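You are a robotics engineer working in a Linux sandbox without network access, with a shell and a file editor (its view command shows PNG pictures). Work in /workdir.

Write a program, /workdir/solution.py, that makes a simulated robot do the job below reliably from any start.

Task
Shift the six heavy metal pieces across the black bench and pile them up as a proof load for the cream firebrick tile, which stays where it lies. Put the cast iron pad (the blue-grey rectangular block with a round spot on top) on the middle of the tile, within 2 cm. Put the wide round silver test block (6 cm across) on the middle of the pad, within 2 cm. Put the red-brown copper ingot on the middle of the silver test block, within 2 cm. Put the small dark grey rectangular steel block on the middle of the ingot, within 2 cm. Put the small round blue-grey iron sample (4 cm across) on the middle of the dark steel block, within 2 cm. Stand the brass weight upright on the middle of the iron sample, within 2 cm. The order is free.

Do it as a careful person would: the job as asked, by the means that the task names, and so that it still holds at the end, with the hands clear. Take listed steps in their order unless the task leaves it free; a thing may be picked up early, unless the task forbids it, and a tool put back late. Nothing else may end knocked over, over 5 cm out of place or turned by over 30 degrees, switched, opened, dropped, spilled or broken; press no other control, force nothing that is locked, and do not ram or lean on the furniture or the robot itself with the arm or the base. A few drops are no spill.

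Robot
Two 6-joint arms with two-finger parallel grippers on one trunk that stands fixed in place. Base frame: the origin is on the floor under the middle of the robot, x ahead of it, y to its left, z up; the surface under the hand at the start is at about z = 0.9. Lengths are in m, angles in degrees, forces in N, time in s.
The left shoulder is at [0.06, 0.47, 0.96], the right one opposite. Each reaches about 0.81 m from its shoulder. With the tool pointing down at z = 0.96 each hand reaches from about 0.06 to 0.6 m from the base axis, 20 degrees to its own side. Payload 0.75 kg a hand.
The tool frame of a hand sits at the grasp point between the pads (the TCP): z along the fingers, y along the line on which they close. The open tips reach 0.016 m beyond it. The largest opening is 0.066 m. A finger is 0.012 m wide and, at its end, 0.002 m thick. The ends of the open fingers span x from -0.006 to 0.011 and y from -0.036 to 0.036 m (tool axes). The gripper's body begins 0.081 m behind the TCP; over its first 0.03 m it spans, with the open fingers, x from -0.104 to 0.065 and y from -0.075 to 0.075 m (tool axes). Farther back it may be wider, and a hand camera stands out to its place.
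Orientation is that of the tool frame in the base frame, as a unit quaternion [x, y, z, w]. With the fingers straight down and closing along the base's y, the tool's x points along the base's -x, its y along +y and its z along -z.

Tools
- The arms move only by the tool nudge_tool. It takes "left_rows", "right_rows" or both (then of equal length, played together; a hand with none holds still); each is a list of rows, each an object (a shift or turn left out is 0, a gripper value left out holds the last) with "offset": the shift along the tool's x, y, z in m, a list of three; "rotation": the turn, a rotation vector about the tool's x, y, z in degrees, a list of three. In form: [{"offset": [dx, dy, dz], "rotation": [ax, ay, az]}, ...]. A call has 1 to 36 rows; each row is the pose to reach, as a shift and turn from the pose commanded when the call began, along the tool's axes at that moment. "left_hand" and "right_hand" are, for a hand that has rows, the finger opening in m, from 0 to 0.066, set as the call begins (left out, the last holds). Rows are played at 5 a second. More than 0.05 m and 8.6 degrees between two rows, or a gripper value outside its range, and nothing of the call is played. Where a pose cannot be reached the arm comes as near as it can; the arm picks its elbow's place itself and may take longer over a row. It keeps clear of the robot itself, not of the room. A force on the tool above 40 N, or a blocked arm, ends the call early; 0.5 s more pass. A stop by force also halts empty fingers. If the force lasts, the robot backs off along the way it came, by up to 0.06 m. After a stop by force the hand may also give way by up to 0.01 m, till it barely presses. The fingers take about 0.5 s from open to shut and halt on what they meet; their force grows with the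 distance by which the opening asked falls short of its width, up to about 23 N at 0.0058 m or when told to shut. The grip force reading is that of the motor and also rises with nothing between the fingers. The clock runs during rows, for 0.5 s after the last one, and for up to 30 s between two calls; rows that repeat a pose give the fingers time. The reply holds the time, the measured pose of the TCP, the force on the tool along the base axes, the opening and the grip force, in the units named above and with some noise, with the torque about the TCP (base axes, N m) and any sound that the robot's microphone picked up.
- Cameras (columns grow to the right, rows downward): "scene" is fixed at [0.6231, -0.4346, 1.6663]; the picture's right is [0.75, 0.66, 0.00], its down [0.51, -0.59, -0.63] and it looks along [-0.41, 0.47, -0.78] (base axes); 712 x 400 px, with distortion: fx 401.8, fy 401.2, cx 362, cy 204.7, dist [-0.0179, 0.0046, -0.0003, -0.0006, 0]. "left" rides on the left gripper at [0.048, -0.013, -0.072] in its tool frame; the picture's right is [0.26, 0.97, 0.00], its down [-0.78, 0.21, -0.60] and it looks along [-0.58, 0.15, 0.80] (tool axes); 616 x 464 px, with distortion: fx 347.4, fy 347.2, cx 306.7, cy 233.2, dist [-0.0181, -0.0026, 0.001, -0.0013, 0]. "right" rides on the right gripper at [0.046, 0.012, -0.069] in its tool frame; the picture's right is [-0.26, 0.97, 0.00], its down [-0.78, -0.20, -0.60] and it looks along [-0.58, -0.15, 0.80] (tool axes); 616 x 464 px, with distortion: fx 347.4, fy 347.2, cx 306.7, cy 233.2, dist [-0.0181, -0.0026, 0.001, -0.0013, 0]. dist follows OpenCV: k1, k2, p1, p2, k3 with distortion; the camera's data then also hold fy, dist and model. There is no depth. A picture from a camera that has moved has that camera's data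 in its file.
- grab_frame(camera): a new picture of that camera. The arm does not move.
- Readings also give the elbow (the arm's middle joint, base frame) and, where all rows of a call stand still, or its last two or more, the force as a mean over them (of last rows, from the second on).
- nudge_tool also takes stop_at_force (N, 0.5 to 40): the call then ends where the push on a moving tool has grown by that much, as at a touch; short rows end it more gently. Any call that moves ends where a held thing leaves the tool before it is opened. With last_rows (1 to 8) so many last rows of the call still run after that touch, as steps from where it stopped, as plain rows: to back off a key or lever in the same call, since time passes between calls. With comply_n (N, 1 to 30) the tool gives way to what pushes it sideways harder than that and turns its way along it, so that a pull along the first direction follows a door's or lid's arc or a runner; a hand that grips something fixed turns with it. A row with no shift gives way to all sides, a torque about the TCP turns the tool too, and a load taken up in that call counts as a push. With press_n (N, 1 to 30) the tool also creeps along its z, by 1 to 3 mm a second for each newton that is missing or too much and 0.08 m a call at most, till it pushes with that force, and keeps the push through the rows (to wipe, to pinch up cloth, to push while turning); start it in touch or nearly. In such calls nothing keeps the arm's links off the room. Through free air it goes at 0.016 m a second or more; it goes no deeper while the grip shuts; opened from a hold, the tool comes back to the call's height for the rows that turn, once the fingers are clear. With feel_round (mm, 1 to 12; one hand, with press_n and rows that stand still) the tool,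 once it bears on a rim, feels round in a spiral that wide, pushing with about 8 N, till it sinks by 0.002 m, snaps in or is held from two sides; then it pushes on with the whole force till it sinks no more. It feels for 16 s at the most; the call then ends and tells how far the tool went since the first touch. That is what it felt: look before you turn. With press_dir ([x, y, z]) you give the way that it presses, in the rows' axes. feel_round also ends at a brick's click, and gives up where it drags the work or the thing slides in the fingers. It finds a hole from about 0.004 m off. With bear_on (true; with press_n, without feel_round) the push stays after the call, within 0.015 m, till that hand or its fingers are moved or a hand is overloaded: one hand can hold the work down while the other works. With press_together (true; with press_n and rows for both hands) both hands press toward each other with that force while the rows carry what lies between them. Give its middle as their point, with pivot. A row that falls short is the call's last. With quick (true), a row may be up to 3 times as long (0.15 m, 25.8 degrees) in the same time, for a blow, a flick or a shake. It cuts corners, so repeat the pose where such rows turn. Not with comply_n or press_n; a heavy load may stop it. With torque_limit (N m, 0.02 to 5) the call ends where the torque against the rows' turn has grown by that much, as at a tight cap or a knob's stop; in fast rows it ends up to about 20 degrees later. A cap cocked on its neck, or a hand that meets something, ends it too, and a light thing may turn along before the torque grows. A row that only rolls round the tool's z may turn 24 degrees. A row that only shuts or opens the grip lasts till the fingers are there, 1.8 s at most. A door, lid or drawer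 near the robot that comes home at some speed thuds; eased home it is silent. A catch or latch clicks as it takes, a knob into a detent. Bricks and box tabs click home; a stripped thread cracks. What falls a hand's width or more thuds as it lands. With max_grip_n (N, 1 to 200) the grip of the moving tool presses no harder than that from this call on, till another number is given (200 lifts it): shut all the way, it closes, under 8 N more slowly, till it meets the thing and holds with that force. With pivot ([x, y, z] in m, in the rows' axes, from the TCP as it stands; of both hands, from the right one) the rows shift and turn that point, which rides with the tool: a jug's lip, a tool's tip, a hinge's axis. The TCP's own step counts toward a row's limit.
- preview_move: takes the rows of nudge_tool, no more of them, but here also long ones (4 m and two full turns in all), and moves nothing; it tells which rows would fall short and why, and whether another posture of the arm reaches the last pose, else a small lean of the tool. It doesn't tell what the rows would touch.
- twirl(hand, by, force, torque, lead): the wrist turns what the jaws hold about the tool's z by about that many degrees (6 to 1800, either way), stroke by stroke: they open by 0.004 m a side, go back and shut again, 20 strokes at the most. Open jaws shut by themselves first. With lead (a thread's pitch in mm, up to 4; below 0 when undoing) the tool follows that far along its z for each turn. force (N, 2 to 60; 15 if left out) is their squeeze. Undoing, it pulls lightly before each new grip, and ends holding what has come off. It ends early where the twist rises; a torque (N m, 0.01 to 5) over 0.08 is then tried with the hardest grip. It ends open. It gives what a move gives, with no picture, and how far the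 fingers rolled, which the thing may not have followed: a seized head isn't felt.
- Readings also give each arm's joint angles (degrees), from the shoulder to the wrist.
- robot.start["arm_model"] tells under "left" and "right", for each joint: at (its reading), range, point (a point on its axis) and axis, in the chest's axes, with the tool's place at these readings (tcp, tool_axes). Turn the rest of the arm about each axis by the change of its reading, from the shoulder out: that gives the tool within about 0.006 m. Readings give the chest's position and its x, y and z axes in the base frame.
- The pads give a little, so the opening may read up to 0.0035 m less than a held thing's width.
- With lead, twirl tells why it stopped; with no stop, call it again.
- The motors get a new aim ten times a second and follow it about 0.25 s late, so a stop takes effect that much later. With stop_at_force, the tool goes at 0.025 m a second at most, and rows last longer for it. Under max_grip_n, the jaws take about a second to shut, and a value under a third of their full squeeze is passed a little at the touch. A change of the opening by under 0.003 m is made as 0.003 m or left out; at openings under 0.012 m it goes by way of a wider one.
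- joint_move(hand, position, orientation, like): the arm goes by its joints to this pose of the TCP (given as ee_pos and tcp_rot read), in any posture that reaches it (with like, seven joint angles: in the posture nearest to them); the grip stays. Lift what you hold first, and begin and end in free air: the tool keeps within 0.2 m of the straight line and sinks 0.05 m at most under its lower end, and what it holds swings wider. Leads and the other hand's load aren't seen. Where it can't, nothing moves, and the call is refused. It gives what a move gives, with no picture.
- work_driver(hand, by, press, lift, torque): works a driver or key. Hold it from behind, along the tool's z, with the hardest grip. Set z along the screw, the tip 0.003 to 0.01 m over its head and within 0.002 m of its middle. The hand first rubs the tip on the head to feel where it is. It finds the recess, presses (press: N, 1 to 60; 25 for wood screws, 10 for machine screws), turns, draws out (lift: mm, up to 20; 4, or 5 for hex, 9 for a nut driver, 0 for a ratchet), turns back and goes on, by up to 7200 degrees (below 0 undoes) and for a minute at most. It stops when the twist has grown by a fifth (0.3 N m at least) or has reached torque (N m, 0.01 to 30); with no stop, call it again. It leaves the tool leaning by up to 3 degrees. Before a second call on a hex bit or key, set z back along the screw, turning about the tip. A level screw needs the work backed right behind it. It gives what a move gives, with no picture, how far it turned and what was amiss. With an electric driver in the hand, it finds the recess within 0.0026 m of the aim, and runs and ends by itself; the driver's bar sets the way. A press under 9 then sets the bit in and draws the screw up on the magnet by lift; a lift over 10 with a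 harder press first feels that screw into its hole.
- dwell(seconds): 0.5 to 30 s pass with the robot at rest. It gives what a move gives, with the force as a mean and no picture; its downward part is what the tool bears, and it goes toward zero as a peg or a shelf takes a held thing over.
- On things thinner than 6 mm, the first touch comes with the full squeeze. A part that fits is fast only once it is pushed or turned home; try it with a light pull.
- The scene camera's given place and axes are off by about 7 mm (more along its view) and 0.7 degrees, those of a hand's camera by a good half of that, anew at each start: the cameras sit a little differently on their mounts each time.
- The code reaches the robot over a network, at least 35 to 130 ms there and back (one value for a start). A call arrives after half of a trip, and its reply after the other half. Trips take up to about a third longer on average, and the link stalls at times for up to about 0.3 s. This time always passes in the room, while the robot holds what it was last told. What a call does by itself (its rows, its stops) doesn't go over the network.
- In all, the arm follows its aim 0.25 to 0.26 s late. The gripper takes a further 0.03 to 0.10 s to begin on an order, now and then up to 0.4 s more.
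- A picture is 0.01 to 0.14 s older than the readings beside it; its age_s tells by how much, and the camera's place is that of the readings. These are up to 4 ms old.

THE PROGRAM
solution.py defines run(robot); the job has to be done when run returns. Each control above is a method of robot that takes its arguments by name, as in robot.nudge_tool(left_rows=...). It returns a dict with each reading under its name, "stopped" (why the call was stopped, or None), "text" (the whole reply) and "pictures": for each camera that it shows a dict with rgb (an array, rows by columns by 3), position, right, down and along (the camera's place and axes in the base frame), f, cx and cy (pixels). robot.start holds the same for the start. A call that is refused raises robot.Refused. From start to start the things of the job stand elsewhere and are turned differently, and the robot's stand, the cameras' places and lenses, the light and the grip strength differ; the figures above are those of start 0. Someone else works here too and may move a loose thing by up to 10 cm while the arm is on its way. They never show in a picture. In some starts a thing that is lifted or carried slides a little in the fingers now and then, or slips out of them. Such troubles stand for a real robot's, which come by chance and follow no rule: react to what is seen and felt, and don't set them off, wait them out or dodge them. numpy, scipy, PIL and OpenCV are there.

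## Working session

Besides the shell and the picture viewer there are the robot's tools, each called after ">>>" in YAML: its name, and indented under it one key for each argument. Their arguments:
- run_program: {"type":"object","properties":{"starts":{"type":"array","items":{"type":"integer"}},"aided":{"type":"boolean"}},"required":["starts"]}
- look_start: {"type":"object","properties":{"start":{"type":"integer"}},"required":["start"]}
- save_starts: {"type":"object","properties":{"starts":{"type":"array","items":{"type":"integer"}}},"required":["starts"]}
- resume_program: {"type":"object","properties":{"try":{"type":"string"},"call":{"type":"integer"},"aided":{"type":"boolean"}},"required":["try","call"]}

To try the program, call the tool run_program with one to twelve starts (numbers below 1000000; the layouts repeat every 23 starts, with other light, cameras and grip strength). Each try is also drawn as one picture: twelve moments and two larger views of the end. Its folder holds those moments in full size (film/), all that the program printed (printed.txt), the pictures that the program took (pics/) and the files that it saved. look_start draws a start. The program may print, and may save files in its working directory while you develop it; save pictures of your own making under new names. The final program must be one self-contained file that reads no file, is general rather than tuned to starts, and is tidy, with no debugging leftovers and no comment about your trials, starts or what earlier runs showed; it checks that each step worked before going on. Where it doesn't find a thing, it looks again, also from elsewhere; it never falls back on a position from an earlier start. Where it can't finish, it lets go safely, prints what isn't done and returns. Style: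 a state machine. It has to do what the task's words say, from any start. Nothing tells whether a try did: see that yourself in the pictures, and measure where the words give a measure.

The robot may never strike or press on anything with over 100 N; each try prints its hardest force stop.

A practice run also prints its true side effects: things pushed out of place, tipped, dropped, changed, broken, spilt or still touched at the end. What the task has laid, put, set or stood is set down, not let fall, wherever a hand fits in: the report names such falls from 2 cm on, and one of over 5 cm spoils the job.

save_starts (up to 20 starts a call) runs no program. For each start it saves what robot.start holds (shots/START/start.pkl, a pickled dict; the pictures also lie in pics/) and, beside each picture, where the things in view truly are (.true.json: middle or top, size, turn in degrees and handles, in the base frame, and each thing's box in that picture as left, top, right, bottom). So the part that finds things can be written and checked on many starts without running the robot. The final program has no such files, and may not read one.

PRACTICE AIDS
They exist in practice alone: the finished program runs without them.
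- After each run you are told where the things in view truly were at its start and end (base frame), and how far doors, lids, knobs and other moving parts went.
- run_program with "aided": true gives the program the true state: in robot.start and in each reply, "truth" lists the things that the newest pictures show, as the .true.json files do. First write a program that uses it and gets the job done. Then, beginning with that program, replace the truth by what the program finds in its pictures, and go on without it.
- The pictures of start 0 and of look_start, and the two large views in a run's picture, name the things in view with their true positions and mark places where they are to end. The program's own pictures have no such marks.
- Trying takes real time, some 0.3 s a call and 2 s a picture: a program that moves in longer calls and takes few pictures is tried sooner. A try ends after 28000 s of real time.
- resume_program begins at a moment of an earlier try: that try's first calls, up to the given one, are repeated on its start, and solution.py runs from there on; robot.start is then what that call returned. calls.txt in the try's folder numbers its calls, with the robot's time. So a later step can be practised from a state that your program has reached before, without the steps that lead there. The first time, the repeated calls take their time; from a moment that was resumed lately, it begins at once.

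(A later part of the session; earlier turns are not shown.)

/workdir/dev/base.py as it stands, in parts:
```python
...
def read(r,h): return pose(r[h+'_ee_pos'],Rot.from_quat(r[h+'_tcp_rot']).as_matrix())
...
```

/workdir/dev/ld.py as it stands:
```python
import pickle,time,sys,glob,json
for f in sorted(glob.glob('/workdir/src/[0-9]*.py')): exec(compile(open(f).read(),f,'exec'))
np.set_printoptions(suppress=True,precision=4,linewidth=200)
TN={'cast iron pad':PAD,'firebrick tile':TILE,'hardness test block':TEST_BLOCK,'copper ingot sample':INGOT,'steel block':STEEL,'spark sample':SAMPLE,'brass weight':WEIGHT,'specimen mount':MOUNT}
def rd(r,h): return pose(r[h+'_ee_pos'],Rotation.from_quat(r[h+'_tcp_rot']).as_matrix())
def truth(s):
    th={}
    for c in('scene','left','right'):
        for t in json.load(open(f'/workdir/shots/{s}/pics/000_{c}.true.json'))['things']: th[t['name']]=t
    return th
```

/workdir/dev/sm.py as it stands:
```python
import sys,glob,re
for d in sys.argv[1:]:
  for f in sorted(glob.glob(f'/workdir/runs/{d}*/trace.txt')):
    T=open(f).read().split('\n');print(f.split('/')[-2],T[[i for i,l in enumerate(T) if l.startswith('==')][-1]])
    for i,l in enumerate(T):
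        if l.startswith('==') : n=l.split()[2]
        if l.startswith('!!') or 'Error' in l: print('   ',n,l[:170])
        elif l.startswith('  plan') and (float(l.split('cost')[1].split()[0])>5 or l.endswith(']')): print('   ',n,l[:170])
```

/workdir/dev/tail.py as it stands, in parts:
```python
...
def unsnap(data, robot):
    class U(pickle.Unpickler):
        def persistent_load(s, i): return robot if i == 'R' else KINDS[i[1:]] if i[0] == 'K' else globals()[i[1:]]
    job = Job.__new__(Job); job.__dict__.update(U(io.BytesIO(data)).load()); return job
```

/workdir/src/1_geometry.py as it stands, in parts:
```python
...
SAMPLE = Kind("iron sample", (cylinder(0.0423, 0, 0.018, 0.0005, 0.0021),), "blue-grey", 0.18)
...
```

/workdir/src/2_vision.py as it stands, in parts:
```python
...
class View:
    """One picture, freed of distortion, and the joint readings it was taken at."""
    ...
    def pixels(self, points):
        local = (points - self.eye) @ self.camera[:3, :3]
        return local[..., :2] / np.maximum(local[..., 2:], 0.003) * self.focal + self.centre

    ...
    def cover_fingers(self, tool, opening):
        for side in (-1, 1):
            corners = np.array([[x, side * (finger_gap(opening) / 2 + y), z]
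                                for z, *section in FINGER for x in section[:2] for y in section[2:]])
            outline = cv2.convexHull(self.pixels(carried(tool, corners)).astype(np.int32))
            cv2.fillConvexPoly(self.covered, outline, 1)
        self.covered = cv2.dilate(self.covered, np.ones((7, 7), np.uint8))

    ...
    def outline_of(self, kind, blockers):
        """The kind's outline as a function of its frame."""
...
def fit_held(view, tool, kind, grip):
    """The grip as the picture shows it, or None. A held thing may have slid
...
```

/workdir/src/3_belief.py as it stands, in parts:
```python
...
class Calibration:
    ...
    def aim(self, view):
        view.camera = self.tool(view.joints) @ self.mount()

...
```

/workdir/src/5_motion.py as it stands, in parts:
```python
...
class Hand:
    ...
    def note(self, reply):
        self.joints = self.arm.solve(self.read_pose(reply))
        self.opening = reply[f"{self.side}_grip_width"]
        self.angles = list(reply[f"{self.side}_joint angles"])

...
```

>>> run_program:
  starts: [9,10,13,15,16,17,18,19]

```text
start 9: the program ran to its end; ended at 334 s after 201 calls; force stops 0; side effects: none; picture: runs/019_start9/film.png
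truly, at the start (base frame, m): cast iron pad middle [0.344, -0.229, 0.91], turned -90.0 degrees; firebrick tile middle [0.33, -0.105, 0.916], turned 176.0 degrees; hardness test block middle [0.314, 0.038, 0.907], turned 67.0 degrees; copper ingot sample middle [0.422, -0.205, 0.911], turned -90.0 degrees; steel block middle [0.3, 0.203, 0.912], turned 159.0 degrees; spark sample middle [0.295, 0.13, 0.909], turned -73.0 degrees; brass weight middle [0.523, -0.115, 0.929], turned 131.0 degrees; metallurgical microscope power switch middle [0.385, 0.1, 0.941], turned to -0.0 degrees (shut 0.0, open 24.0); metallurgical microscope photo button middle [0.384, 0.148, 0.946], slid to -0.0 (shut 0.0, open 0.004); microscope lamp knob middle [0.379, 0.21, 0.94], turned to 0.0 degrees (shut 0.0, open 120.0); focus knob middle [0.46, 0.06, 0.948], turned to 0.0 degrees (shut 0.0, open 270.0); specimen mount middle [0.36, 0.28, 0.91], turned -110.0 degrees; objective turret middle [0.617, 0.158, 1.017], turned to 0.0 degrees (shut 0.0, open 120.0); dishes drawer middle [0.515, 0.12, 0.764], slid to 0.0 (shut 0.0, open 0.44); specimen dryer heat switch middle [0.455, 0.47, 0.943], turned to -0.0 degrees (shut 0.0, open 24.0)
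truly, at the end (base frame, m): cast iron pad middle [0.329, -0.105, 0.942], turned -4.0 degrees; firebrick tile middle [0.33, -0.105, 0.916], turned 176.0 degrees; hardness test block middle [0.33, -0.103, 0.959], turned 64.0 degrees; copper ingot sample middle [0.33, -0.103, 0.978], turned -76.0 degrees; steel block middle [0.331, -0.104, 1.001], turned 119.0 degrees; spark sample middle [0.332, -0.103, 1.023], turned -88.0 degrees; brass weight middle [0.333, -0.103, 1.061], turned 145.0 degrees; specimen dryer power switch middle [0.455, 0.52, 0.943], turned to -0.0 degrees (shut 0.0, open 24.0); specimen dryer heat switch middle [0.455, 0.47, 0.943], turned to -0.0 degrees (shut 0.0, open 24.0); ultrasonic bath power switch middle [0.444, 0.647, 0.945], turned to -0.0 degrees (shut 0.0, open 24.0); dryer fan middle [0.55, 0.48, 0.982], turned to 0.0 degrees (shut 0.0, open 360.0)
truly, parts that move: metallurgical microscope power switch turns from 0 (shut) to 24 (open) degrees: -0 at the start, -0 to -0 on the way, -0 at the end; metallurgical microscope photo button slides from 0 (shut) to 4 (open) mm: -0 at the start, -0 to -0 on the way, -0 at the end; microscope lamp knob turns from 0 (shut) to 120 (open) degrees: 0 at the start, 0 to 0 on the way, 0 at the end; focus knob turns from 0 (shut) to 270 (open) degrees: 0 at the start, 0 to 0 on the way, 0 at the end; objective turret turns from 0 (shut) to 120 (open) degrees: 0 at the start, 0 to 0 on the way, 0 at the end; dishes drawer slides from 0 (shut) to 440 (open) mm: 0 at the start, 0 to 0 on the way, 0 at the end; specimen dryer heat switch turns from 0 (shut) to 24 (open) degrees: -0 at the start, -0 to -0 on the way, -0 at the end; specimen dryer power switch turns from 0 (shut) to 24 (open) degrees: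 -0 at the start, -0 to -0 on the way, -0 at the end
The pile is complete.

start 10: the program ran to its end; ended at 475 s after 260 calls; force stops 0; side effects: none; picture: runs/019_start10/film.png
truly, at the start (base frame, m): cast iron pad middle [0.417, -0.308, 0.91], turned -90.0 degrees; firebrick tile middle [0.407, -0.096, 0.916], turned 157.0 degrees; hardness test block middle [0.345, 0.008, 0.907], turned 86.0 degrees; copper ingot sample middle [0.565, -0.262, 0.911], turned -90.0 degrees; steel block middle [0.396, 0.078, 0.912], turned 22.0 degrees; spark sample middle [0.358, 0.164, 0.909], turned 151.0 degrees; brass weight middle [0.544, -0.123, 0.929], turned 7.0 degrees; metallurgical microscope photo button middle [0.435, 0.048, 0.946], slid to -0.0 (shut 0.0, open 0.004); microscope lamp knob middle [0.429, 0.11, 0.94], turned to 0.0 degrees (shut 0.0, open 120.0); metallurgical microscope power switch middle [0.435, 0.0, 0.941], turned to -0.0 degrees (shut 0.0, open 24.0); specimen mount middle [0.37, 0.259, 0.91], turned -110.0 degrees; focus knob middle [0.51, -0.04, 0.948], turned to 0.0 degrees (shut 0.0, open 270.0); objective turret middle [0.667, 0.058, 1.017], turned to 0.0 degrees (shut 0.0, open 120.0); specimen dryer heat switch middle [0.505, 0.37, 0.943], turned to -0.0 degrees (shut 0.0, open 24.0); specimen dryer power switch middle [0.505, 0.42, 0.943], turned to -0.0 degrees (shut 0.0, open 24.0)
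truly, at the end (base frame, m): cast iron pad middle [0.406, -0.097, 0.942], turned 8.0 degrees; firebrick tile middle [0.407, -0.096, 0.916], turned 157.0 degrees; hardness test block middle [0.406, -0.097, 0.959], turned 79.0 degrees; copper ingot sample middle [0.405, -0.096, 0.978], turned -76.0 degrees; steel block middle [0.404, -0.097, 1.001], turned 89.0 degrees; spark sample middle [0.404, -0.097, 1.023], turned 121.0 degrees; brass weight middle [0.405, -0.097, 1.061], turned 21.0 degrees; ultrasonic bath power switch middle [0.494, 0.547, 0.945], turned to -0.0 degrees (shut 0.0, open 24.0); specimen dryer power switch middle [0.505, 0.42, 0.943], turned to -0.0 degrees (shut 0.0, open 24.0); bath timer knob middle [0.488, 0.645, 0.943], turned to 0.0 degrees (shut 0.0, open 120.0); specimen dryer heat switch middle [0.505, 0.37, 0.943], turned to -0.0 degrees (shut 0.0, open 24.0); specimen mount middle [0.37, 0.259, 0.91], turned -110.0 degrees
truly, parts that move: metallurgical microscope photo button slides from 0 (shut) to 4 (open) mm: -0 at the start, -0 to -0 on the way, -0 at the end; microscope lamp knob turns from 0 (shut) to 120 (open) degrees: 0 at the start, 0 to 0 on the way, 0 at the end; metallurgical microscope power switch turns from 0 (shut) to 24 (open) degrees: -0 at the start, -0 to -0 on the way, -0 at the end; focus knob turns from 0 (shut) to 270 (open) degrees: 0 at the start, 0 to 0 on the way, 0 at the end; objective turret turns from 0 (shut) to 120 (open) degrees: 0 at the start, 0 to 0 on the way, 0 at the end; specimen dryer heat switch turns from 0 (shut) to 24 (open) degrees: -0 at the start, -0 to -0 on the way, -0 at the end; specimen dryer power switch turns from 0 (shut) to 24 (open) degrees: -0 at the start, -0 to -0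 on the way, -0 at the end; ultrasonic bath power switch turns from 0 (shut) to 24 (open) degrees: -0 at the start, -0 to -0 on the way, -0 at the end
The iron sample can't be taken to its goal.
The pile is complete.

start 13: the program ran to its end; ended at 388 s after 214 calls; force stops 0; side effects: none; picture: runs/019_start13/film.png
truly, at the start (base frame, m): cast iron pad middle [0.336, -0.138, 0.91], turned -90.0 degrees; firebrick tile middle [0.332, -0.014, 0.916], turned 42.0 degrees; hardness test block middle [0.315, 0.1, 0.907], turned -90.0 degrees; copper ingot sample middle [0.479, -0.224, 0.911], turned -90.0 degrees; steel block middle [0.345, 0.166, 0.912], turned 174.0 degrees; spark sample middle [0.336, 0.264, 0.909], turned -62.0 degrees; brass weight middle [0.509, -0.106, 0.929], turned -94.0 degrees; microscope lamp knob middle [0.379, 0.21, 0.94], turned to 0.0 degrees (shut 0.0, open 120.0); metallurgical microscope photo button middle [0.384, 0.148, 0.946], slid to -0.0 (shut 0.0, open 0.004); metallurgical microscope power switch middle [0.385, 0.1, 0.941], turned to -0.0 degrees (shut 0.0, open 24.0); specimen mount middle [0.32, 0.33, 0.91], turned -110.0 degrees; focus knob middle [0.46, 0.06, 0.948], turned to 0.0 degrees (shut 0.0, open 270.0); objective turret middle [0.617, 0.158, 1.017], turned to 0.0 degrees (shut 0.0, open 120.0); dishes drawer middle [0.515, 0.12, 0.764], slid to 0.0 (shut 0.0, open 0.44)
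truly, at the end (base frame, m): cast iron pad middle [0.334, -0.013, 0.942], turned -138.0 degrees; firebrick tile middle [0.332, -0.014, 0.916], turned 42.0 degrees; hardness test block middle [0.334, -0.012, 0.959], turned -123.0 degrees; copper ingot sample middle [0.334, -0.011, 0.978], turned -104.0 degrees; steel block middle [0.335, -0.012, 1.001], turned 135.0 degrees; spark sample middle [0.334, -0.013, 1.023], turned -48.0 degrees; brass weight middle [0.335, -0.012, 1.061], turned -79.0 degrees; specimen mount middle [0.32, 0.33, 0.91], turned -110.0 degrees; bath timer knob middle [0.438, 0.745, 0.943], turned to 0.0 degrees (shut 0.0, open 120.0); microscope lamp knob middle [0.379, 0.21, 0.94], turned to 0.0 degrees (shut 0.0, open 120.0)
truly, parts that move: microscope lamp knob turns from 0 (shut) to 120 (open) degrees: 0 at the start, 0 to 0 on the way, 0 at the end; metallurgical microscope photo button slides from 0 (shut) to 4 (open) mm: -0 at the start, -0 to -0 on the way, -0 at the end; metallurgical microscope power switch turns from 0 (shut) to 24 (open) degrees: -0 at the start, -0 to -0 on the way, -0 at the end; focus knob turns from 0 (shut) to 270 (open) degrees: 0 at the start, 0 to 0 on the way, 0 at the end; objective turret turns from 0 (shut) to 120 (open) degrees: 0 at the start, 0 to 0 on the way, 0 at the end; dishes drawer slides from 0 (shut) to 440 (open) mm: 0 at the start, 0 to 0 on the way, 0 at the end; bath timer knob turns from 0 (shut) to 120 (open) degrees: 0 at the start, 0 to 0 on the way, 0 at the end; ultrasonic bath power switch turns from 0 (shut) to 24 (open) degrees: -0 at the start, -0 to -0 on the way, -0 at the end
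The pile is complete.

start 15: the program ran to its end; ended at 423 s after 240 calls; force stops 0; side effects: none; picture: runs/019_start15/film.png
truly, at the start (base frame, m): cast iron pad middle [0.395, -0.294, 0.91], turned -90.0 degrees; firebrick tile middle [0.381, -0.099, 0.916], turned 112.0 degrees; hardness test block middle [0.359, 0.029, 0.907], turned 117.0 degrees; copper ingot sample middle [0.491, -0.166, 0.911], turned -90.0 degrees; steel block middle [0.351, 0.132, 0.912], turned -168.0 degrees; spark sample middle [0.394, 0.204, 0.909], turned -45.0 degrees; brass weight middle [0.607, -0.171, 0.929], turned -137.0 degrees; microscope lamp knob middle [0.429, 0.11, 0.94], turned to 0.0 degrees (shut 0.0, open 120.0); metallurgical microscope photo button middle [0.434, 0.048, 0.946], slid to -0.0 (shut 0.0, open 0.004); metallurgical microscope power switch middle [0.435, 0.0, 0.941], turned to -0.0 degrees (shut 0.0, open 24.0); specimen mount middle [0.37, 0.274, 0.91], turned -110.0 degrees; specimen dryer heat switch middle [0.505, 0.37, 0.943], turned to -0.0 degrees (shut 0.0, open 24.0); objective turret middle [0.667, 0.058, 1.017], turned to 0.0 degrees (shut 0.0, open 120.0); specimen dryer power switch middle [0.505, 0.42, 0.943], turned to -0.0 degrees (shut 0.0, open 24.0); dryer fan middle [0.6, 0.38, 0.982], turned to 0.0 degrees (shut 0.0, open 360.0)
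truly, at the end (base frame, m): cast iron pad middle [0.381, -0.098, 0.942], turned -84.0 degrees; firebrick tile middle [0.381, -0.099, 0.916], turned 112.0 degrees; hardness test block middle [0.382, -0.095, 0.959], turned 109.0 degrees; copper ingot sample middle [0.383, -0.094, 0.978], turned -76.0 degrees; steel block middle [0.383, -0.094, 1.001], turned 120.0 degrees; spark sample middle [0.383, -0.095, 1.023], turned -60.0 degrees; brass weight middle [0.384, -0.094, 1.061], turned -121.0 degrees; specimen mount middle [0.37, 0.274, 0.91], turned -110.0 degrees; specimen dryer heat switch middle [0.505, 0.37, 0.943], turned to -0.0 degrees (shut 0.0, open 24.0); dryer fan middle [0.6, 0.38, 0.982], turned to 0.0 degrees (shut 0.0, open 360.0)
truly, parts that move: microscope lamp knob turns from 0 (shut) to 120 (open) degrees: 0 at the start, 0 to 0 on the way, 0 at the end; metallurgical microscope photo button slides from 0 (shut) to 4 (open) mm: -0 at the start, -0 to -0 on the way, -0 at the end; metallurgical microscope power switch turns from 0 (shut) to 24 (open) degrees: -0 at the start, -0 to -0 on the way, -0 at the end; specimen dryer heat switch turns from 0 (shut) to 24 (open) degrees: -0 at the start, -0 to -0 on the way, -0 at the end; objective turret turns from 0 (shut) to 120 (open) degrees: 0 at the start, 0 to 0 on the way, 0 at the end; specimen dryer power switch turns from 0 (shut) to 24 (open) degrees: -0 at the start, -0 to -0 on the way, -0 at the end; dryer fan turns from 0 (shut) to 360 (open) degrees: 0 at the start, 0 to 0 on the way, 0 at the end; focus knob turns from 0 (shut) to 270 (open) degrees: 0 at the start, 0 to 0 on the way, 0 at the end
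The pile is complete.

start 16: the program ran to its end; ended at 547 s after 300 calls; force stops 0; side effects: none; picture: runs/019_start16/film.png
truly, at the start (base frame, m): cast iron pad middle [0.326, -0.249, 0.91], turned -90.0 degrees; firebrick tile middle [0.323, -0.023, 0.916], turned 8.0 degrees; hardness test block middle [0.353, 0.074, 0.907], turned 102.0 degrees; copper ingot sample middle [0.387, -0.196, 0.911], turned -90.0 degrees; steel block middle [0.352, 0.167, 0.912], turned 162.0 degrees; spark sample middle [0.298, 0.255, 0.909], turned -15.0 degrees; brass weight middle [0.559, -0.077, 0.929], turned -97.0 degrees; metallurgical microscope photo button middle [0.385, 0.098, 0.946], slid to -0.0 (shut 0.0, open 0.004); microscope lamp knob middle [0.379, 0.16, 0.94], turned to 0.0 degrees (shut 0.0, open 120.0); metallurgical microscope power switch middle [0.385, 0.05, 0.941], turned to -0.0 degrees (shut 0.0, open 24.0); focus knob middle [0.46, 0.01, 0.948], turned to 0.0 degrees (shut 0.0, open 270.0); specimen mount middle [0.32, 0.319, 0.91], turned -110.0 degrees; objective turret middle [0.617, 0.108, 1.017], turned to 0.0 degrees (shut 0.0, open 120.0); dishes drawer middle [0.515, 0.07, 0.764], slid to 0.0 (shut 0.0, open 0.44); specimen dryer power switch middle [0.455, 0.47, 0.943], turned to -0.0 degrees (shut 0.0, open 24.0)
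truly, at the end (base frame, m): cast iron pad middle [0.324, -0.023, 0.942], turned -157.0 degrees; firebrick tile middle [0.323, -0.023, 0.916], turned 8.0 degrees; hardness test block middle [0.324, -0.022, 0.959], turned 93.0 degrees; copper ingot sample middle [0.325, -0.022, 0.978], turned -91.0 degrees; steel block middle [0.324, -0.021, 1.001], turned 135.0 degrees; spark sample middle [0.323, -0.02, 1.023], turned -42.0 degrees; brass weight middle [0.324, -0.02, 1.061], turned -67.0 degrees; specimen dryer power switch middle [0.455, 0.47, 0.943], turned to -0.0 degrees (shut 0.0, open 24.0); ultrasonic bath power switch middle [0.444, 0.597, 0.945], turned to -0.0 degrees (shut 0.0, open 24.0); specimen mount middle [0.32, 0.319, 0.91], turned -110.0 degrees; bath timer knob middle [0.438, 0.695, 0.943], turned to 0.0 degrees (shut 0.0, open 120.0); microscope lamp knob middle [0.379, 0.16, 0.94], turned to 0.0 degrees (shut 0.0, open 120.0)
truly, parts that move: metallurgical microscope photo button slides from 0 (shut) to 4 (open) mm: -0 at the start, -0 to -0 on the way, -0 at the end; microscope lamp knob turns from 0 (shut) to 120 (open) degrees: 0 at the start, 0 to 0 on the way, 0 at the end; metallurgical microscope power switch turns from 0 (shut) to 24 (open) degrees: -0 at the start, -0 to -0 on the way, -0 at the end; focus knob turns from 0 (shut) to 270 (open) degrees: 0 at the start, 0 to 0 on the way, 0 at the end; objective turret turns from 0 (shut) to 120 (open) degrees: 0 at the start, 0 to 0 on the way, 0 at the end; dishes drawer slides from 0 (shut) to 440 (open) mm: 0 at the start, 0 to 0 on the way, 0 at the end; specimen dryer power switch turns from 0 (shut) to 24 (open) degrees: -0 at the start, -0 to -0 on the way, -0 at the end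; specimen dryer heat switch turns from 0 (shut) to 24 (open) degrees: -0 at the start, -0 to -0 on the way, -0 at the end
The silver test block does not show where it is expected.
A move has ended early: stopped in row 6 (left hand): the held thing left the tool; the commanded pose is now the measured one
The silver test block has slipped out.
The pile is complete.

start 17: the program ran to its end; ended at 464 s after 255 calls; force stops 0; side effects: none; picture: runs/019_start17/film.png
truly, at the start (base frame, m): cast iron pad middle [0.381, -0.231, 0.91], turned -90.0 degrees; firebrick tile middle [0.352, -0.083, 0.916], turned -40.0 degrees; hardness test block middle [0.335, 0.032, 0.907], turned -106.0 degrees; copper ingot sample middle [0.522, -0.327, 0.911], turned -90.0 degrees; steel block middle [0.357, 0.116, 0.912], turned 125.0 degrees; spark sample middle [0.359, 0.192, 0.909], turned 139.0 degrees; brass weight middle [0.543, -0.151, 0.929], turned 88.0 degrees; microscope lamp knob middle [0.379, 0.11, 0.94], turned to 0.0 degrees (shut 0.0, open 120.0); metallurgical microscope photo button middle [0.385, 0.048, 0.946], slid to -0.0 (shut 0.0, open 0.004); metallurgical microscope power switch middle [0.385, 0.0, 0.941], turned to -0.0 degrees (shut 0.0, open 24.0); specimen mount middle [0.32, 0.266, 0.91], turned -110.0 degrees; focus knob middle [0.46, -0.04, 0.948], turned to 0.0 degrees (shut 0.0, open 270.0); objective turret middle [0.617, 0.058, 1.017], turned to 0.0 degrees (shut 0.0, open 120.0); dishes drawer middle [0.515, 0.02, 0.764], slid to 0.0 (shut 0.0, open 0.44)
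truly, at the end (base frame, m): cast iron pad middle [0.352, -0.082, 0.942], turned -85.0 degrees; firebrick tile middle [0.352, -0.083, 0.916], turned -40.0 degrees; hardness test block middle [0.351, -0.081, 0.959], turned -115.0 degrees; copper ingot sample middle [0.352, -0.081, 0.978], turned -105.0 degrees; steel block middle [0.352, -0.08, 1.001], turned 90.0 degrees; spark sample middle [0.354, -0.08, 1.023], turned 140.0 degrees; brass weight middle [0.352, -0.08, 1.061], turned 106.0 degrees; bath timer knob middle [0.438, 0.645, 0.943], turned to 0.0 degrees (shut 0.0, open 120.0); specimen mount middle [0.32, 0.266, 0.91], turned -110.0 degrees
truly, parts that move: microscope lamp knob turns from 0 (shut) to 120 (open) degrees: 0 at the start, 0 to 0 on the way, 0 at the end; metallurgical microscope photo button slides from 0 (shut) to 4 (open) mm: -0 at the start, -0 to -0 on the way, -0 at the end; metallurgical microscope power switch turns from 0 (shut) to 24 (open) degrees: -0 at the start, -0 to -0 on the way, -0 at the end; focus knob turns from 0 (shut) to 270 (open) degrees: 0 at the start, 0 to 0 on the way, 0 at the end; objective turret turns from 0 (shut) to 120 (open) degrees: 0 at the start, 0 to 0 on the way, 0 at the end; dishes drawer slides from 0 (shut) to 440 (open) mm: 0 at the start, 0 to 0 on the way, 0 at the end; specimen dryer heat switch turns from 0 (shut) to 24 (open) degrees: -0 at the start, -0 to -0 on the way, -0 at the end; specimen dryer power switch turns from 0 (shut) to 24 (open) degrees: -0 at the start, -0 to -0 on the way, -0 at the end
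The pile is complete.

start 18: the program ran to its end; ended at 553 s after 303 calls; force stops 0; side effects: none; picture: runs/019_start18/film.png
truly, at the start (base frame, m): cast iron pad middle [0.357, -0.264, 0.91], turned -90.0 degrees; firebrick tile middle [0.315, -0.136, 0.916], turned -176.0 degrees; hardness test block middle [0.312, -0.042, 0.907], turned -174.0 degrees; copper ingot sample middle [0.413, -0.289, 0.911], turned -90.0 degrees; steel block middle [0.315, 0.055, 0.912], turned -90.0 degrees; spark sample middle [0.296, 0.139, 0.909], turned -171.0 degrees; brass weight middle [0.414, -0.118, 0.929], turned 162.0 degrees; metallurgical microscope photo button middle [0.384, 0.098, 0.946], slid to -0.0 (shut 0.0, open 0.004); metallurgical microscope power switch middle [0.385, 0.05, 0.941], turned to -0.0 degrees (shut 0.0, open 24.0); microscope lamp knob middle [0.379, 0.16, 0.94], turned to 0.0 degrees (shut 0.0, open 120.0); focus knob middle [0.46, 0.01, 0.948], turned to 0.0 degrees (shut 0.0, open 270.0); specimen mount middle [0.32, 0.205, 0.91], turned -110.0 degrees; objective turret middle [0.617, 0.108, 1.017], turned to 0.0 degrees (shut 0.0, open 120.0); dishes drawer middle [0.515, 0.07, 0.764], slid to 0.0 (shut 0.0, open 0.44); specimen dryer heat switch middle [0.455, 0.42, 0.943], turned to -0.0 degrees (shut 0.0, open 24.0)
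truly, at the end (base frame, m): cast iron pad middle [0.316, -0.136, 0.942], turned 4.0 degrees; firebrick tile middle [0.315, -0.136, 0.916], turned -176.0 degrees; hardness test block middle [0.317, -0.136, 0.959], turned 174.0 degrees; copper ingot sample middle [0.317, -0.136, 0.978], turned -89.0 degrees; steel block middle [0.317, -0.136, 1.001], turned -89.0 degrees; spark sample middle [0.319, -0.135, 1.023], turned 145.0 degrees; brass weight middle [0.319, -0.133, 1.061], turned 148.0 degrees; specimen dryer power switch middle [0.455, 0.47, 0.943], turned to -0.0 degrees (shut 0.0, open 24.0); ultrasonic bath power switch middle [0.444, 0.597, 0.945], turned to -0.0 degrees (shut 0.0, open 24.0); specimen dryer heat switch middle [0.455, 0.42, 0.943], turned to -0.0 degrees (shut 0.0, open 24.0); specimen mount middle [0.32, 0.205, 0.91], turned -110.0 degrees
truly, parts that move: metallurgical microscope photo button slides from 0 (shut) to 4 (open) mm: -0 at the start, -0 to -0 on the way, -0 at the end; metallurgical microscope power switch turns from 0 (shut) to 24 (open) degrees: -0 at the start, -0 to -0 on the way, -0 at the end; microscope lamp knob turns from 0 (shut) to 120 (open) degrees: 0 at the start, 0 to 0 on the way, 0 at the end; focus knob turns from 0 (shut) to 270 (open) degrees: 0 at the start, 0 to 0 on the way, 0 at the end; objective turret turns from 0 (shut) to 120 (open) degrees: 0 at the start, 0 to 0 on the way, 0 at the end; dishes drawer slides from 0 (shut) to 440 (open) mm: 0 at the start, 0 to 0 on the way, 0 at the end; specimen dryer heat switch turns from 0 (shut) to 24 (open) degrees: -0 at the start, -0 to -0 on the way, -0 at the end; specimen dryer power switch turns from 0 (shut) to 24 (open) degrees: -0 at the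 start, -0 to -0 on the way, -0 at the end
A move has ended early: stopped in row 12 (left hand): the held thing left the tool; the commanded pose is now the measured one
The steel block has slipped out.
The pile is complete.

start 19: the program ran to its end; ended at 517 s after 250 calls; force stops 0; side effects: none; picture: runs/019_start19/film.png
truly, at the start (base frame, m): cast iron pad middle [0.378, -0.248, 0.91], turned -90.0 degrees; firebrick tile middle [0.311, -0.086, 0.916], turned -93.0 degrees; hardness test block middle [0.315, 0.029, 0.907], turned -90.0 degrees; copper ingot sample middle [0.477, -0.205, 0.911], turned -90.0 degrees; steel block middle [0.339, 0.104, 0.912], turned -68.0 degrees; spark sample middle [0.339, 0.179, 0.909], turned -75.0 degrees; brass weight middle [0.469, -0.12, 0.929], turned 151.0 degrees; microscope lamp knob middle [0.379, 0.11, 0.94], turned to 0.0 degrees (shut 0.0, open 120.0); metallurgical microscope photo button middle [0.385, 0.048, 0.946], slid to -0.0 (shut 0.0, open 0.004); metallurgical microscope power switch middle [0.385, 0.0, 0.941], turned to -0.0 degrees (shut 0.0, open 24.0); specimen mount middle [0.32, 0.259, 0.91], turned -110.0 degrees; focus knob middle [0.46, -0.04, 0.948], turned to 0.0 degrees (shut 0.0, open 270.0); objective turret middle [0.617, 0.058, 1.017], turned to 0.0 degrees (shut 0.0, open 120.0); specimen dryer power switch middle [0.455, 0.42, 0.943], turned to -0.0 degrees (shut 0.0, open 24.0); dishes drawer middle [0.515, 0.02, 0.764], slid to 0.0 (shut 0.0, open 0.44)
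truly, at the end (base frame, m): cast iron pad middle [0.31, -0.086, 0.942], turned -93.0 degrees; firebrick tile middle [0.311, -0.086, 0.916], turned -93.0 degrees; hardness test block middle [0.311, -0.085, 0.959], turned -92.0 degrees; copper ingot sample middle [0.311, -0.086, 0.978], turned -76.0 degrees; steel block middle [0.311, -0.085, 1.001], turned -76.0 degrees; spark sample middle [0.312, -0.085, 1.023], turned -91.0 degrees; brass weight middle [0.312, -0.085, 1.061], turned 169.0 degrees; ultrasonic bath power switch middle [0.444, 0.547, 0.945], turned to -0.0 degrees (shut 0.0, open 24.0); specimen dryer power switch middle [0.455, 0.42, 0.943], turned to -0.0 degrees (shut 0.0, open 24.0); bath timer knob middle [0.438, 0.645, 0.943], turned to 0.0 degrees (shut 0.0, open 120.0); specimen mount middle [0.32, 0.259, 0.91], turned -110.0 degrees
truly, parts that move: microscope lamp knob turns from 0 (shut) to 120 (open) degrees: 0 at the start, 0 to 0 on the way, 0 at the end; metallurgical microscope photo button slides from 0 (shut) to 4 (open) mm: -0 at the start, -0 to -0 on the way, -0 at the end; metallurgical microscope power switch turns from 0 (shut) to 24 (open) degrees: -0 at the start, -0 to -0 on the way, -0 at the end; focus knob turns from 0 (shut) to 270 (open) degrees: 0 at the start, 0 to 0 on the way, 0 at the end; objective turret turns from 0 (shut) to 120 (open) degrees: 0 at the start, 0 to 0 on the way, 0 at the end; specimen dryer power switch turns from 0 (shut) to 24 (open) degrees: -0 at the start, -0 to -0 on the way, -0 at the end; dishes drawer slides from 0 (shut) to 440 (open) mm: 0 at the start, 0 to 0 on the way, 0 at the end; specimen dryer heat switch turns from 0 (shut) to 24 (open) degrees: -0 at the start, -0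 to -0 on the way, -0 at the end
The silver test block lies elsewhere than planned.
The pile is complete.
```

```bash
cd /workdir; python dev/sm.py 019_start10 019_start16 019_start18; grep -B22 -A22 "can't be taken" runs/019_start10/trace.txt | cut -c1-150; cat dev/slips.py
```

```text
019_start10 == finish #260 t=471
    #126   plan steel block right cost 1.8 yaw 22 tilt 50 imb 1.4 open 54 stroke [-31.8 -31.8   0. ] to [370.1  48.3]
    #165   plan iron sample left cost 1.0 yaw -180 tilt -20 imb 0.0 open 60 stroke [ 0.  0. 30.] to [374.9  57.4]
    #177 !! The iron sample can't be taken to its goal.
    #181   plan iron sample left cost 0.6 yaw 165 tilt -20 imb 0.0 open 60 stroke [ 0.  0. 30.] to [374.9  57.1]
019_start16 == finish #299 t=539
    #83   plan silver test block left cost 5.5 yaw -15 tilt 40 imb 0.0 open 66 stroke [-22.   0.   0.] to [336.   79.9]
    #83 !! The silver test block does not show where it is expected.
    #96   plan silver test block left cost 5.1 yaw -15 tilt 40 imb 0.0 open 66 stroke [-22.   0.   0.] to [335.6  79.8]
    #121 !! A move has ended early: stopped in row 6 (left hand): the held thing left the tool; the commanded pose is now the measured one
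    #179   plan steel block left cost 2.1 yaw 163 tilt -30 imb 1.4 open 54 stroke [-31.8 -31.8   0. ] to [322.8 141. ]
    #222   plan iron sample left cost 0.2 yaw -165 tilt -10 imb 0.0 open 60 stroke [ 0.  0. 30.] to [322.2 131.5]
019_start18 == finish #303 t=549
    #51   plan copper ingot right cost 16.1 yaw 90 tilt 50 imb 3.4 open 45 stroke [ 0.  0. 30.] to [ 512.7 -123.1]
    #152   plan steel block left cost 1.1 yaw 179 tilt -20 imb 0.0 open 66 stroke [ 0.  0. 30.] to [321.1   4.4]
    #165 !! A move has ended early: stopped in row 12 (left hand): the held thing left the tool; the commanded pose is now the measured one
    #169   plan steel block left cost 0.7 yaw 177 tilt -20 imb 0.0 open 66 stroke [ 0.  0. 30.] to [321.1   4.5]
    #218   plan iron sample left cost 0.6 yaw -165 tilt -10 imb 0.0 open 60 stroke [ 0.  0. 30.] to [320.1  33.6]
  move r 1 to [ 412.3  -97.5 1016.1] miss [ 0.2 -0.5  0.8] ang 0.1
  lowered [-0.3 -0.2 -3. ] steps 3 True
== release #162 t=286
  opening 52.1 -> 51.7 moved [0. 0. 0.]
  move r 1 to [ 411.9 -142.7 1065.5] miss [-0.5  0.3  1.3] ang 0.3
  look#164 copi:S0.3 steb:S0.3 iros:S0.3 braw:S0.4 spem:S0.3 
== choose #165 t=291
  plan iron sample left cost 1.0 yaw -180 tilt -20 imb 0.0 open 60 stroke [ 0.  0. 30.] to [374.9  57.4]
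== approach #165 t=291
  move r 1 to [ 245.  -498.1 1160. ] miss [-0.4 -0.3  0.6] ang 0.4
  move l 2 to [333.8 166.2 985.2] miss [ 0.9 -1.2  0.6] ang 0.5
  look#169 iros:S0.9 spem:S1.0 
  move l 1 to [350.3 166.1 939.7] miss [ 0.9 -0.2  1. ] ang 0.4
  look#171 iros:S0.4 spem:S0.4 
  move l 1 to [357.7 166.  919.4] miss [ 0.9 -0.6 -0.2] ang 0.1
  look#173 iros:S0.3 
== grip #174 t=320
  opening 0.0 -> 40.4 moved [-0.2  0.1 -0.5]
== lift #175 t=322
  move l 1 to [356.6 166.9 949.2] miss [-0.5  0.1 -2.1] ang 0.1
  look#176 spem:S0.3 iros:S grip [ 3.1 -0.8 -2.5  0.3  7.2  0.2]
== carry #177 t=324
!! The iron sample can't be taken to its goal.
== put_aside #177 t=324
  lowered [ 0.  -0.3  0.9] steps 1 True
== release #178 t=326
  opening 58.1 -> 58.4 moved [ 0.7 -0.1  1.1]
  move l 1 to [ 357.6  166.3 1023.3] miss [-0.4 -0.  -1.7] ang 0.3
  look#180 iros:S1.2 spem:S0.6 
== choose #181 t=330
  plan iron sample left cost 0.6 yaw 165 tilt -20 imb 0.0 open 60 stroke [ 0.  0. 30.] to [374.9  57.1]
== approach #181 t=330
  move l 1 to [336.6 175.2 985.2] miss [-1.  -0.9  0.5] ang 0.4
  look#182 iros:S0.3 spem:S0.2 
  move l 1 to [352.5 170.8 939.7] miss [ 0.4 -0.6  0.5] ang 0.2
  look#184 iros:S0.2 
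  move l 1 to [359.7 168.9 919.4] miss [1.4 0.1 1.2] ang 0.2
  look#186 iros:S0.4 
== grip #187 t=343
  opening 0.0 -> 40.0 moved [ 0.7  0.2 -0.3]
== lift #188 t=344
  move l 1 to [359.3 169.2 947.9] miss [-0.6  0.2 -1.5] ang 0.1
  look#189 iros:S grip [-0.1  0.2 -0.2  0.1 -0.2  0. ]
== carry #190 t=347
  move l 1 to [368.6  59.  948. ] miss [ 0.6 -1.3  0.6] ang 0.3
import sys,glob,pickle,re
for d in sys.argv[1:]:
  for f in sorted(glob.glob(f'/workdir/runs/{d}*/log.pkl')):
    L=pickle.load(open(f,'rb'));T=open(f.replace('log.pkl','trace.txt')).read().split('\n')
    for i,(n,k,o) in enumerate(L):
        if isinstance(o,dict) and o.get('stopped') and 'left the tool' in o['stopped']:
            s='right' if 'right_rows' in k else 'left'
            plan=[l for j,l in enumerate(T) if l.startswith('  plan') and int(re.search(r'#(\d+)',T[j+1]).group(1))<=i][-1]
            g=[j for j in range(i) if L[j][1].get(s+'_hand')==0.0][-1]
            print(f.split('/')[-2],i,plan[:70]);print('   grip',g,L[g][2]['time_s'],L[g][2][s+'_ee_pos'],L[g][2][s+'_grip_width'],L[g][2][s+'_grasp_force'],'rows',len(k[s+'_rows']))
            print('   slip',o['time_s'],o[s+'_ee_pos'],o[s+'_grip_width'],o[s+'_grasp_force'],o['stopped'][:30],[x for x in o if 'sound' in x or 'heard' in x], o['text'][-160:].replace('\n',' | '))
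```

```bash
cd /workdir; export OMP_NUM_THREADS=1 OPENBLAS_NUM_THREADS=1; cat dev/pics.py; cat > dev/sn.py <<'E'
# load a Job snapshot offline: job=load(run,call,state)
exec(open('/workdir/dev/ld.py').read());exec(open('/workdir/dev/tail.py').read())
import __main__
class Fake:
    class Refused(Exception): pass
def load(run,call,state):
    S=pickle.load(open(f'/workdir/runs/{run}/snaps.pkl','rb'))
    if (call,state) not in S: print([k for k in S if abs(k[0]-call)<25])
    return unsnap(S[call,state],Fake())
def logof(run): return pickle.load(open(f'/workdir/runs/{run}/log.pkl','rb'))
def viewof(job,L,i,hand=None):
    hand=hand or [h for h in job.hands if h.side==L[i][1]['camera']][0]
    j=max(k for k in range(i) if isinstance(L[k][2],dict) and hand.side+'_ee_pos' in L[k][2] and L[k][0]!='grab_frame')
    hand.note(L[j][2]);v=View(L[i][2]['pictures'][hand.side],hand.joints);hand.calibration.aim(v);v.cover_fingers(hand.tool,hand.opening);return v
def draw(v,sets,scale=1.0):
    im=cv2.resize(np.clip(v.image[...,::-1],0,255).astype(np.uint8),None,fx=scale,fy=scale)
    for (k,fr),c in zip(sets,[(0,255,0),(0,0,255),(255,0,0),(0,255,255),(255,0,255)]*9):
        for p in v.pixels(v.outline_of(k,())(fr).points): cv2.circle(im,tuple((p*scale).round().astype(int).tolist()),1,c,-1)
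    return im
E
python - <<'E'
exec(open('/workdir/dev/sn.py').read())
L=logof('019_start10');job=load('019_start10',174,'lift');g=job.held;v=viewof(job,L,176);T=job.hand.tool
g2=fit_held(v,T,SAMPLE,g)
cv2.imwrite('dev/m1.png',draw(v,[(SAMPLE,T@np.linalg.inv(g)),(SAMPLE,T@np.linalg.inv(g2))],1.6))
E
```

```text
import sys,pickle,cv2,numpy as np,glob
d=glob.glob('/workdir/runs/'+sys.argv[1])[0];L=pickle.load(open(d+'/log.pkl','rb'));a=list(map(int,sys.argv[2:]))
idx=[i for i in (range(a[0],-a[1]+1) if len(a)==2 and a[1]<0 else a) if L[i][0]=='grab_frame']
ims=[];sc=1 if len(idx)<=4 else .62
for i in idx:
    c=L[i][1]['camera'];im=cv2.resize(np.array(L[i][2]['pictures'][c]['rgb'])[...,::-1],None,fx=sc,fy=sc,interpolation=cv2.INTER_AREA);cv2.putText(im,'%d %s'%(i,c[0]),(4,18),0,.6,(0,255,255),2);ims.append(im)
n=2 if len(idx)<=4 else 3 if len(idx)<=6 else 4
while len(ims)%n: ims.append(0*ims[0])
cv2.imwrite('/workdir/dev/m1.png',np.vstack([np.hstack(ims[i:i+n]) for i in range(0,len(ims),n)]))
```

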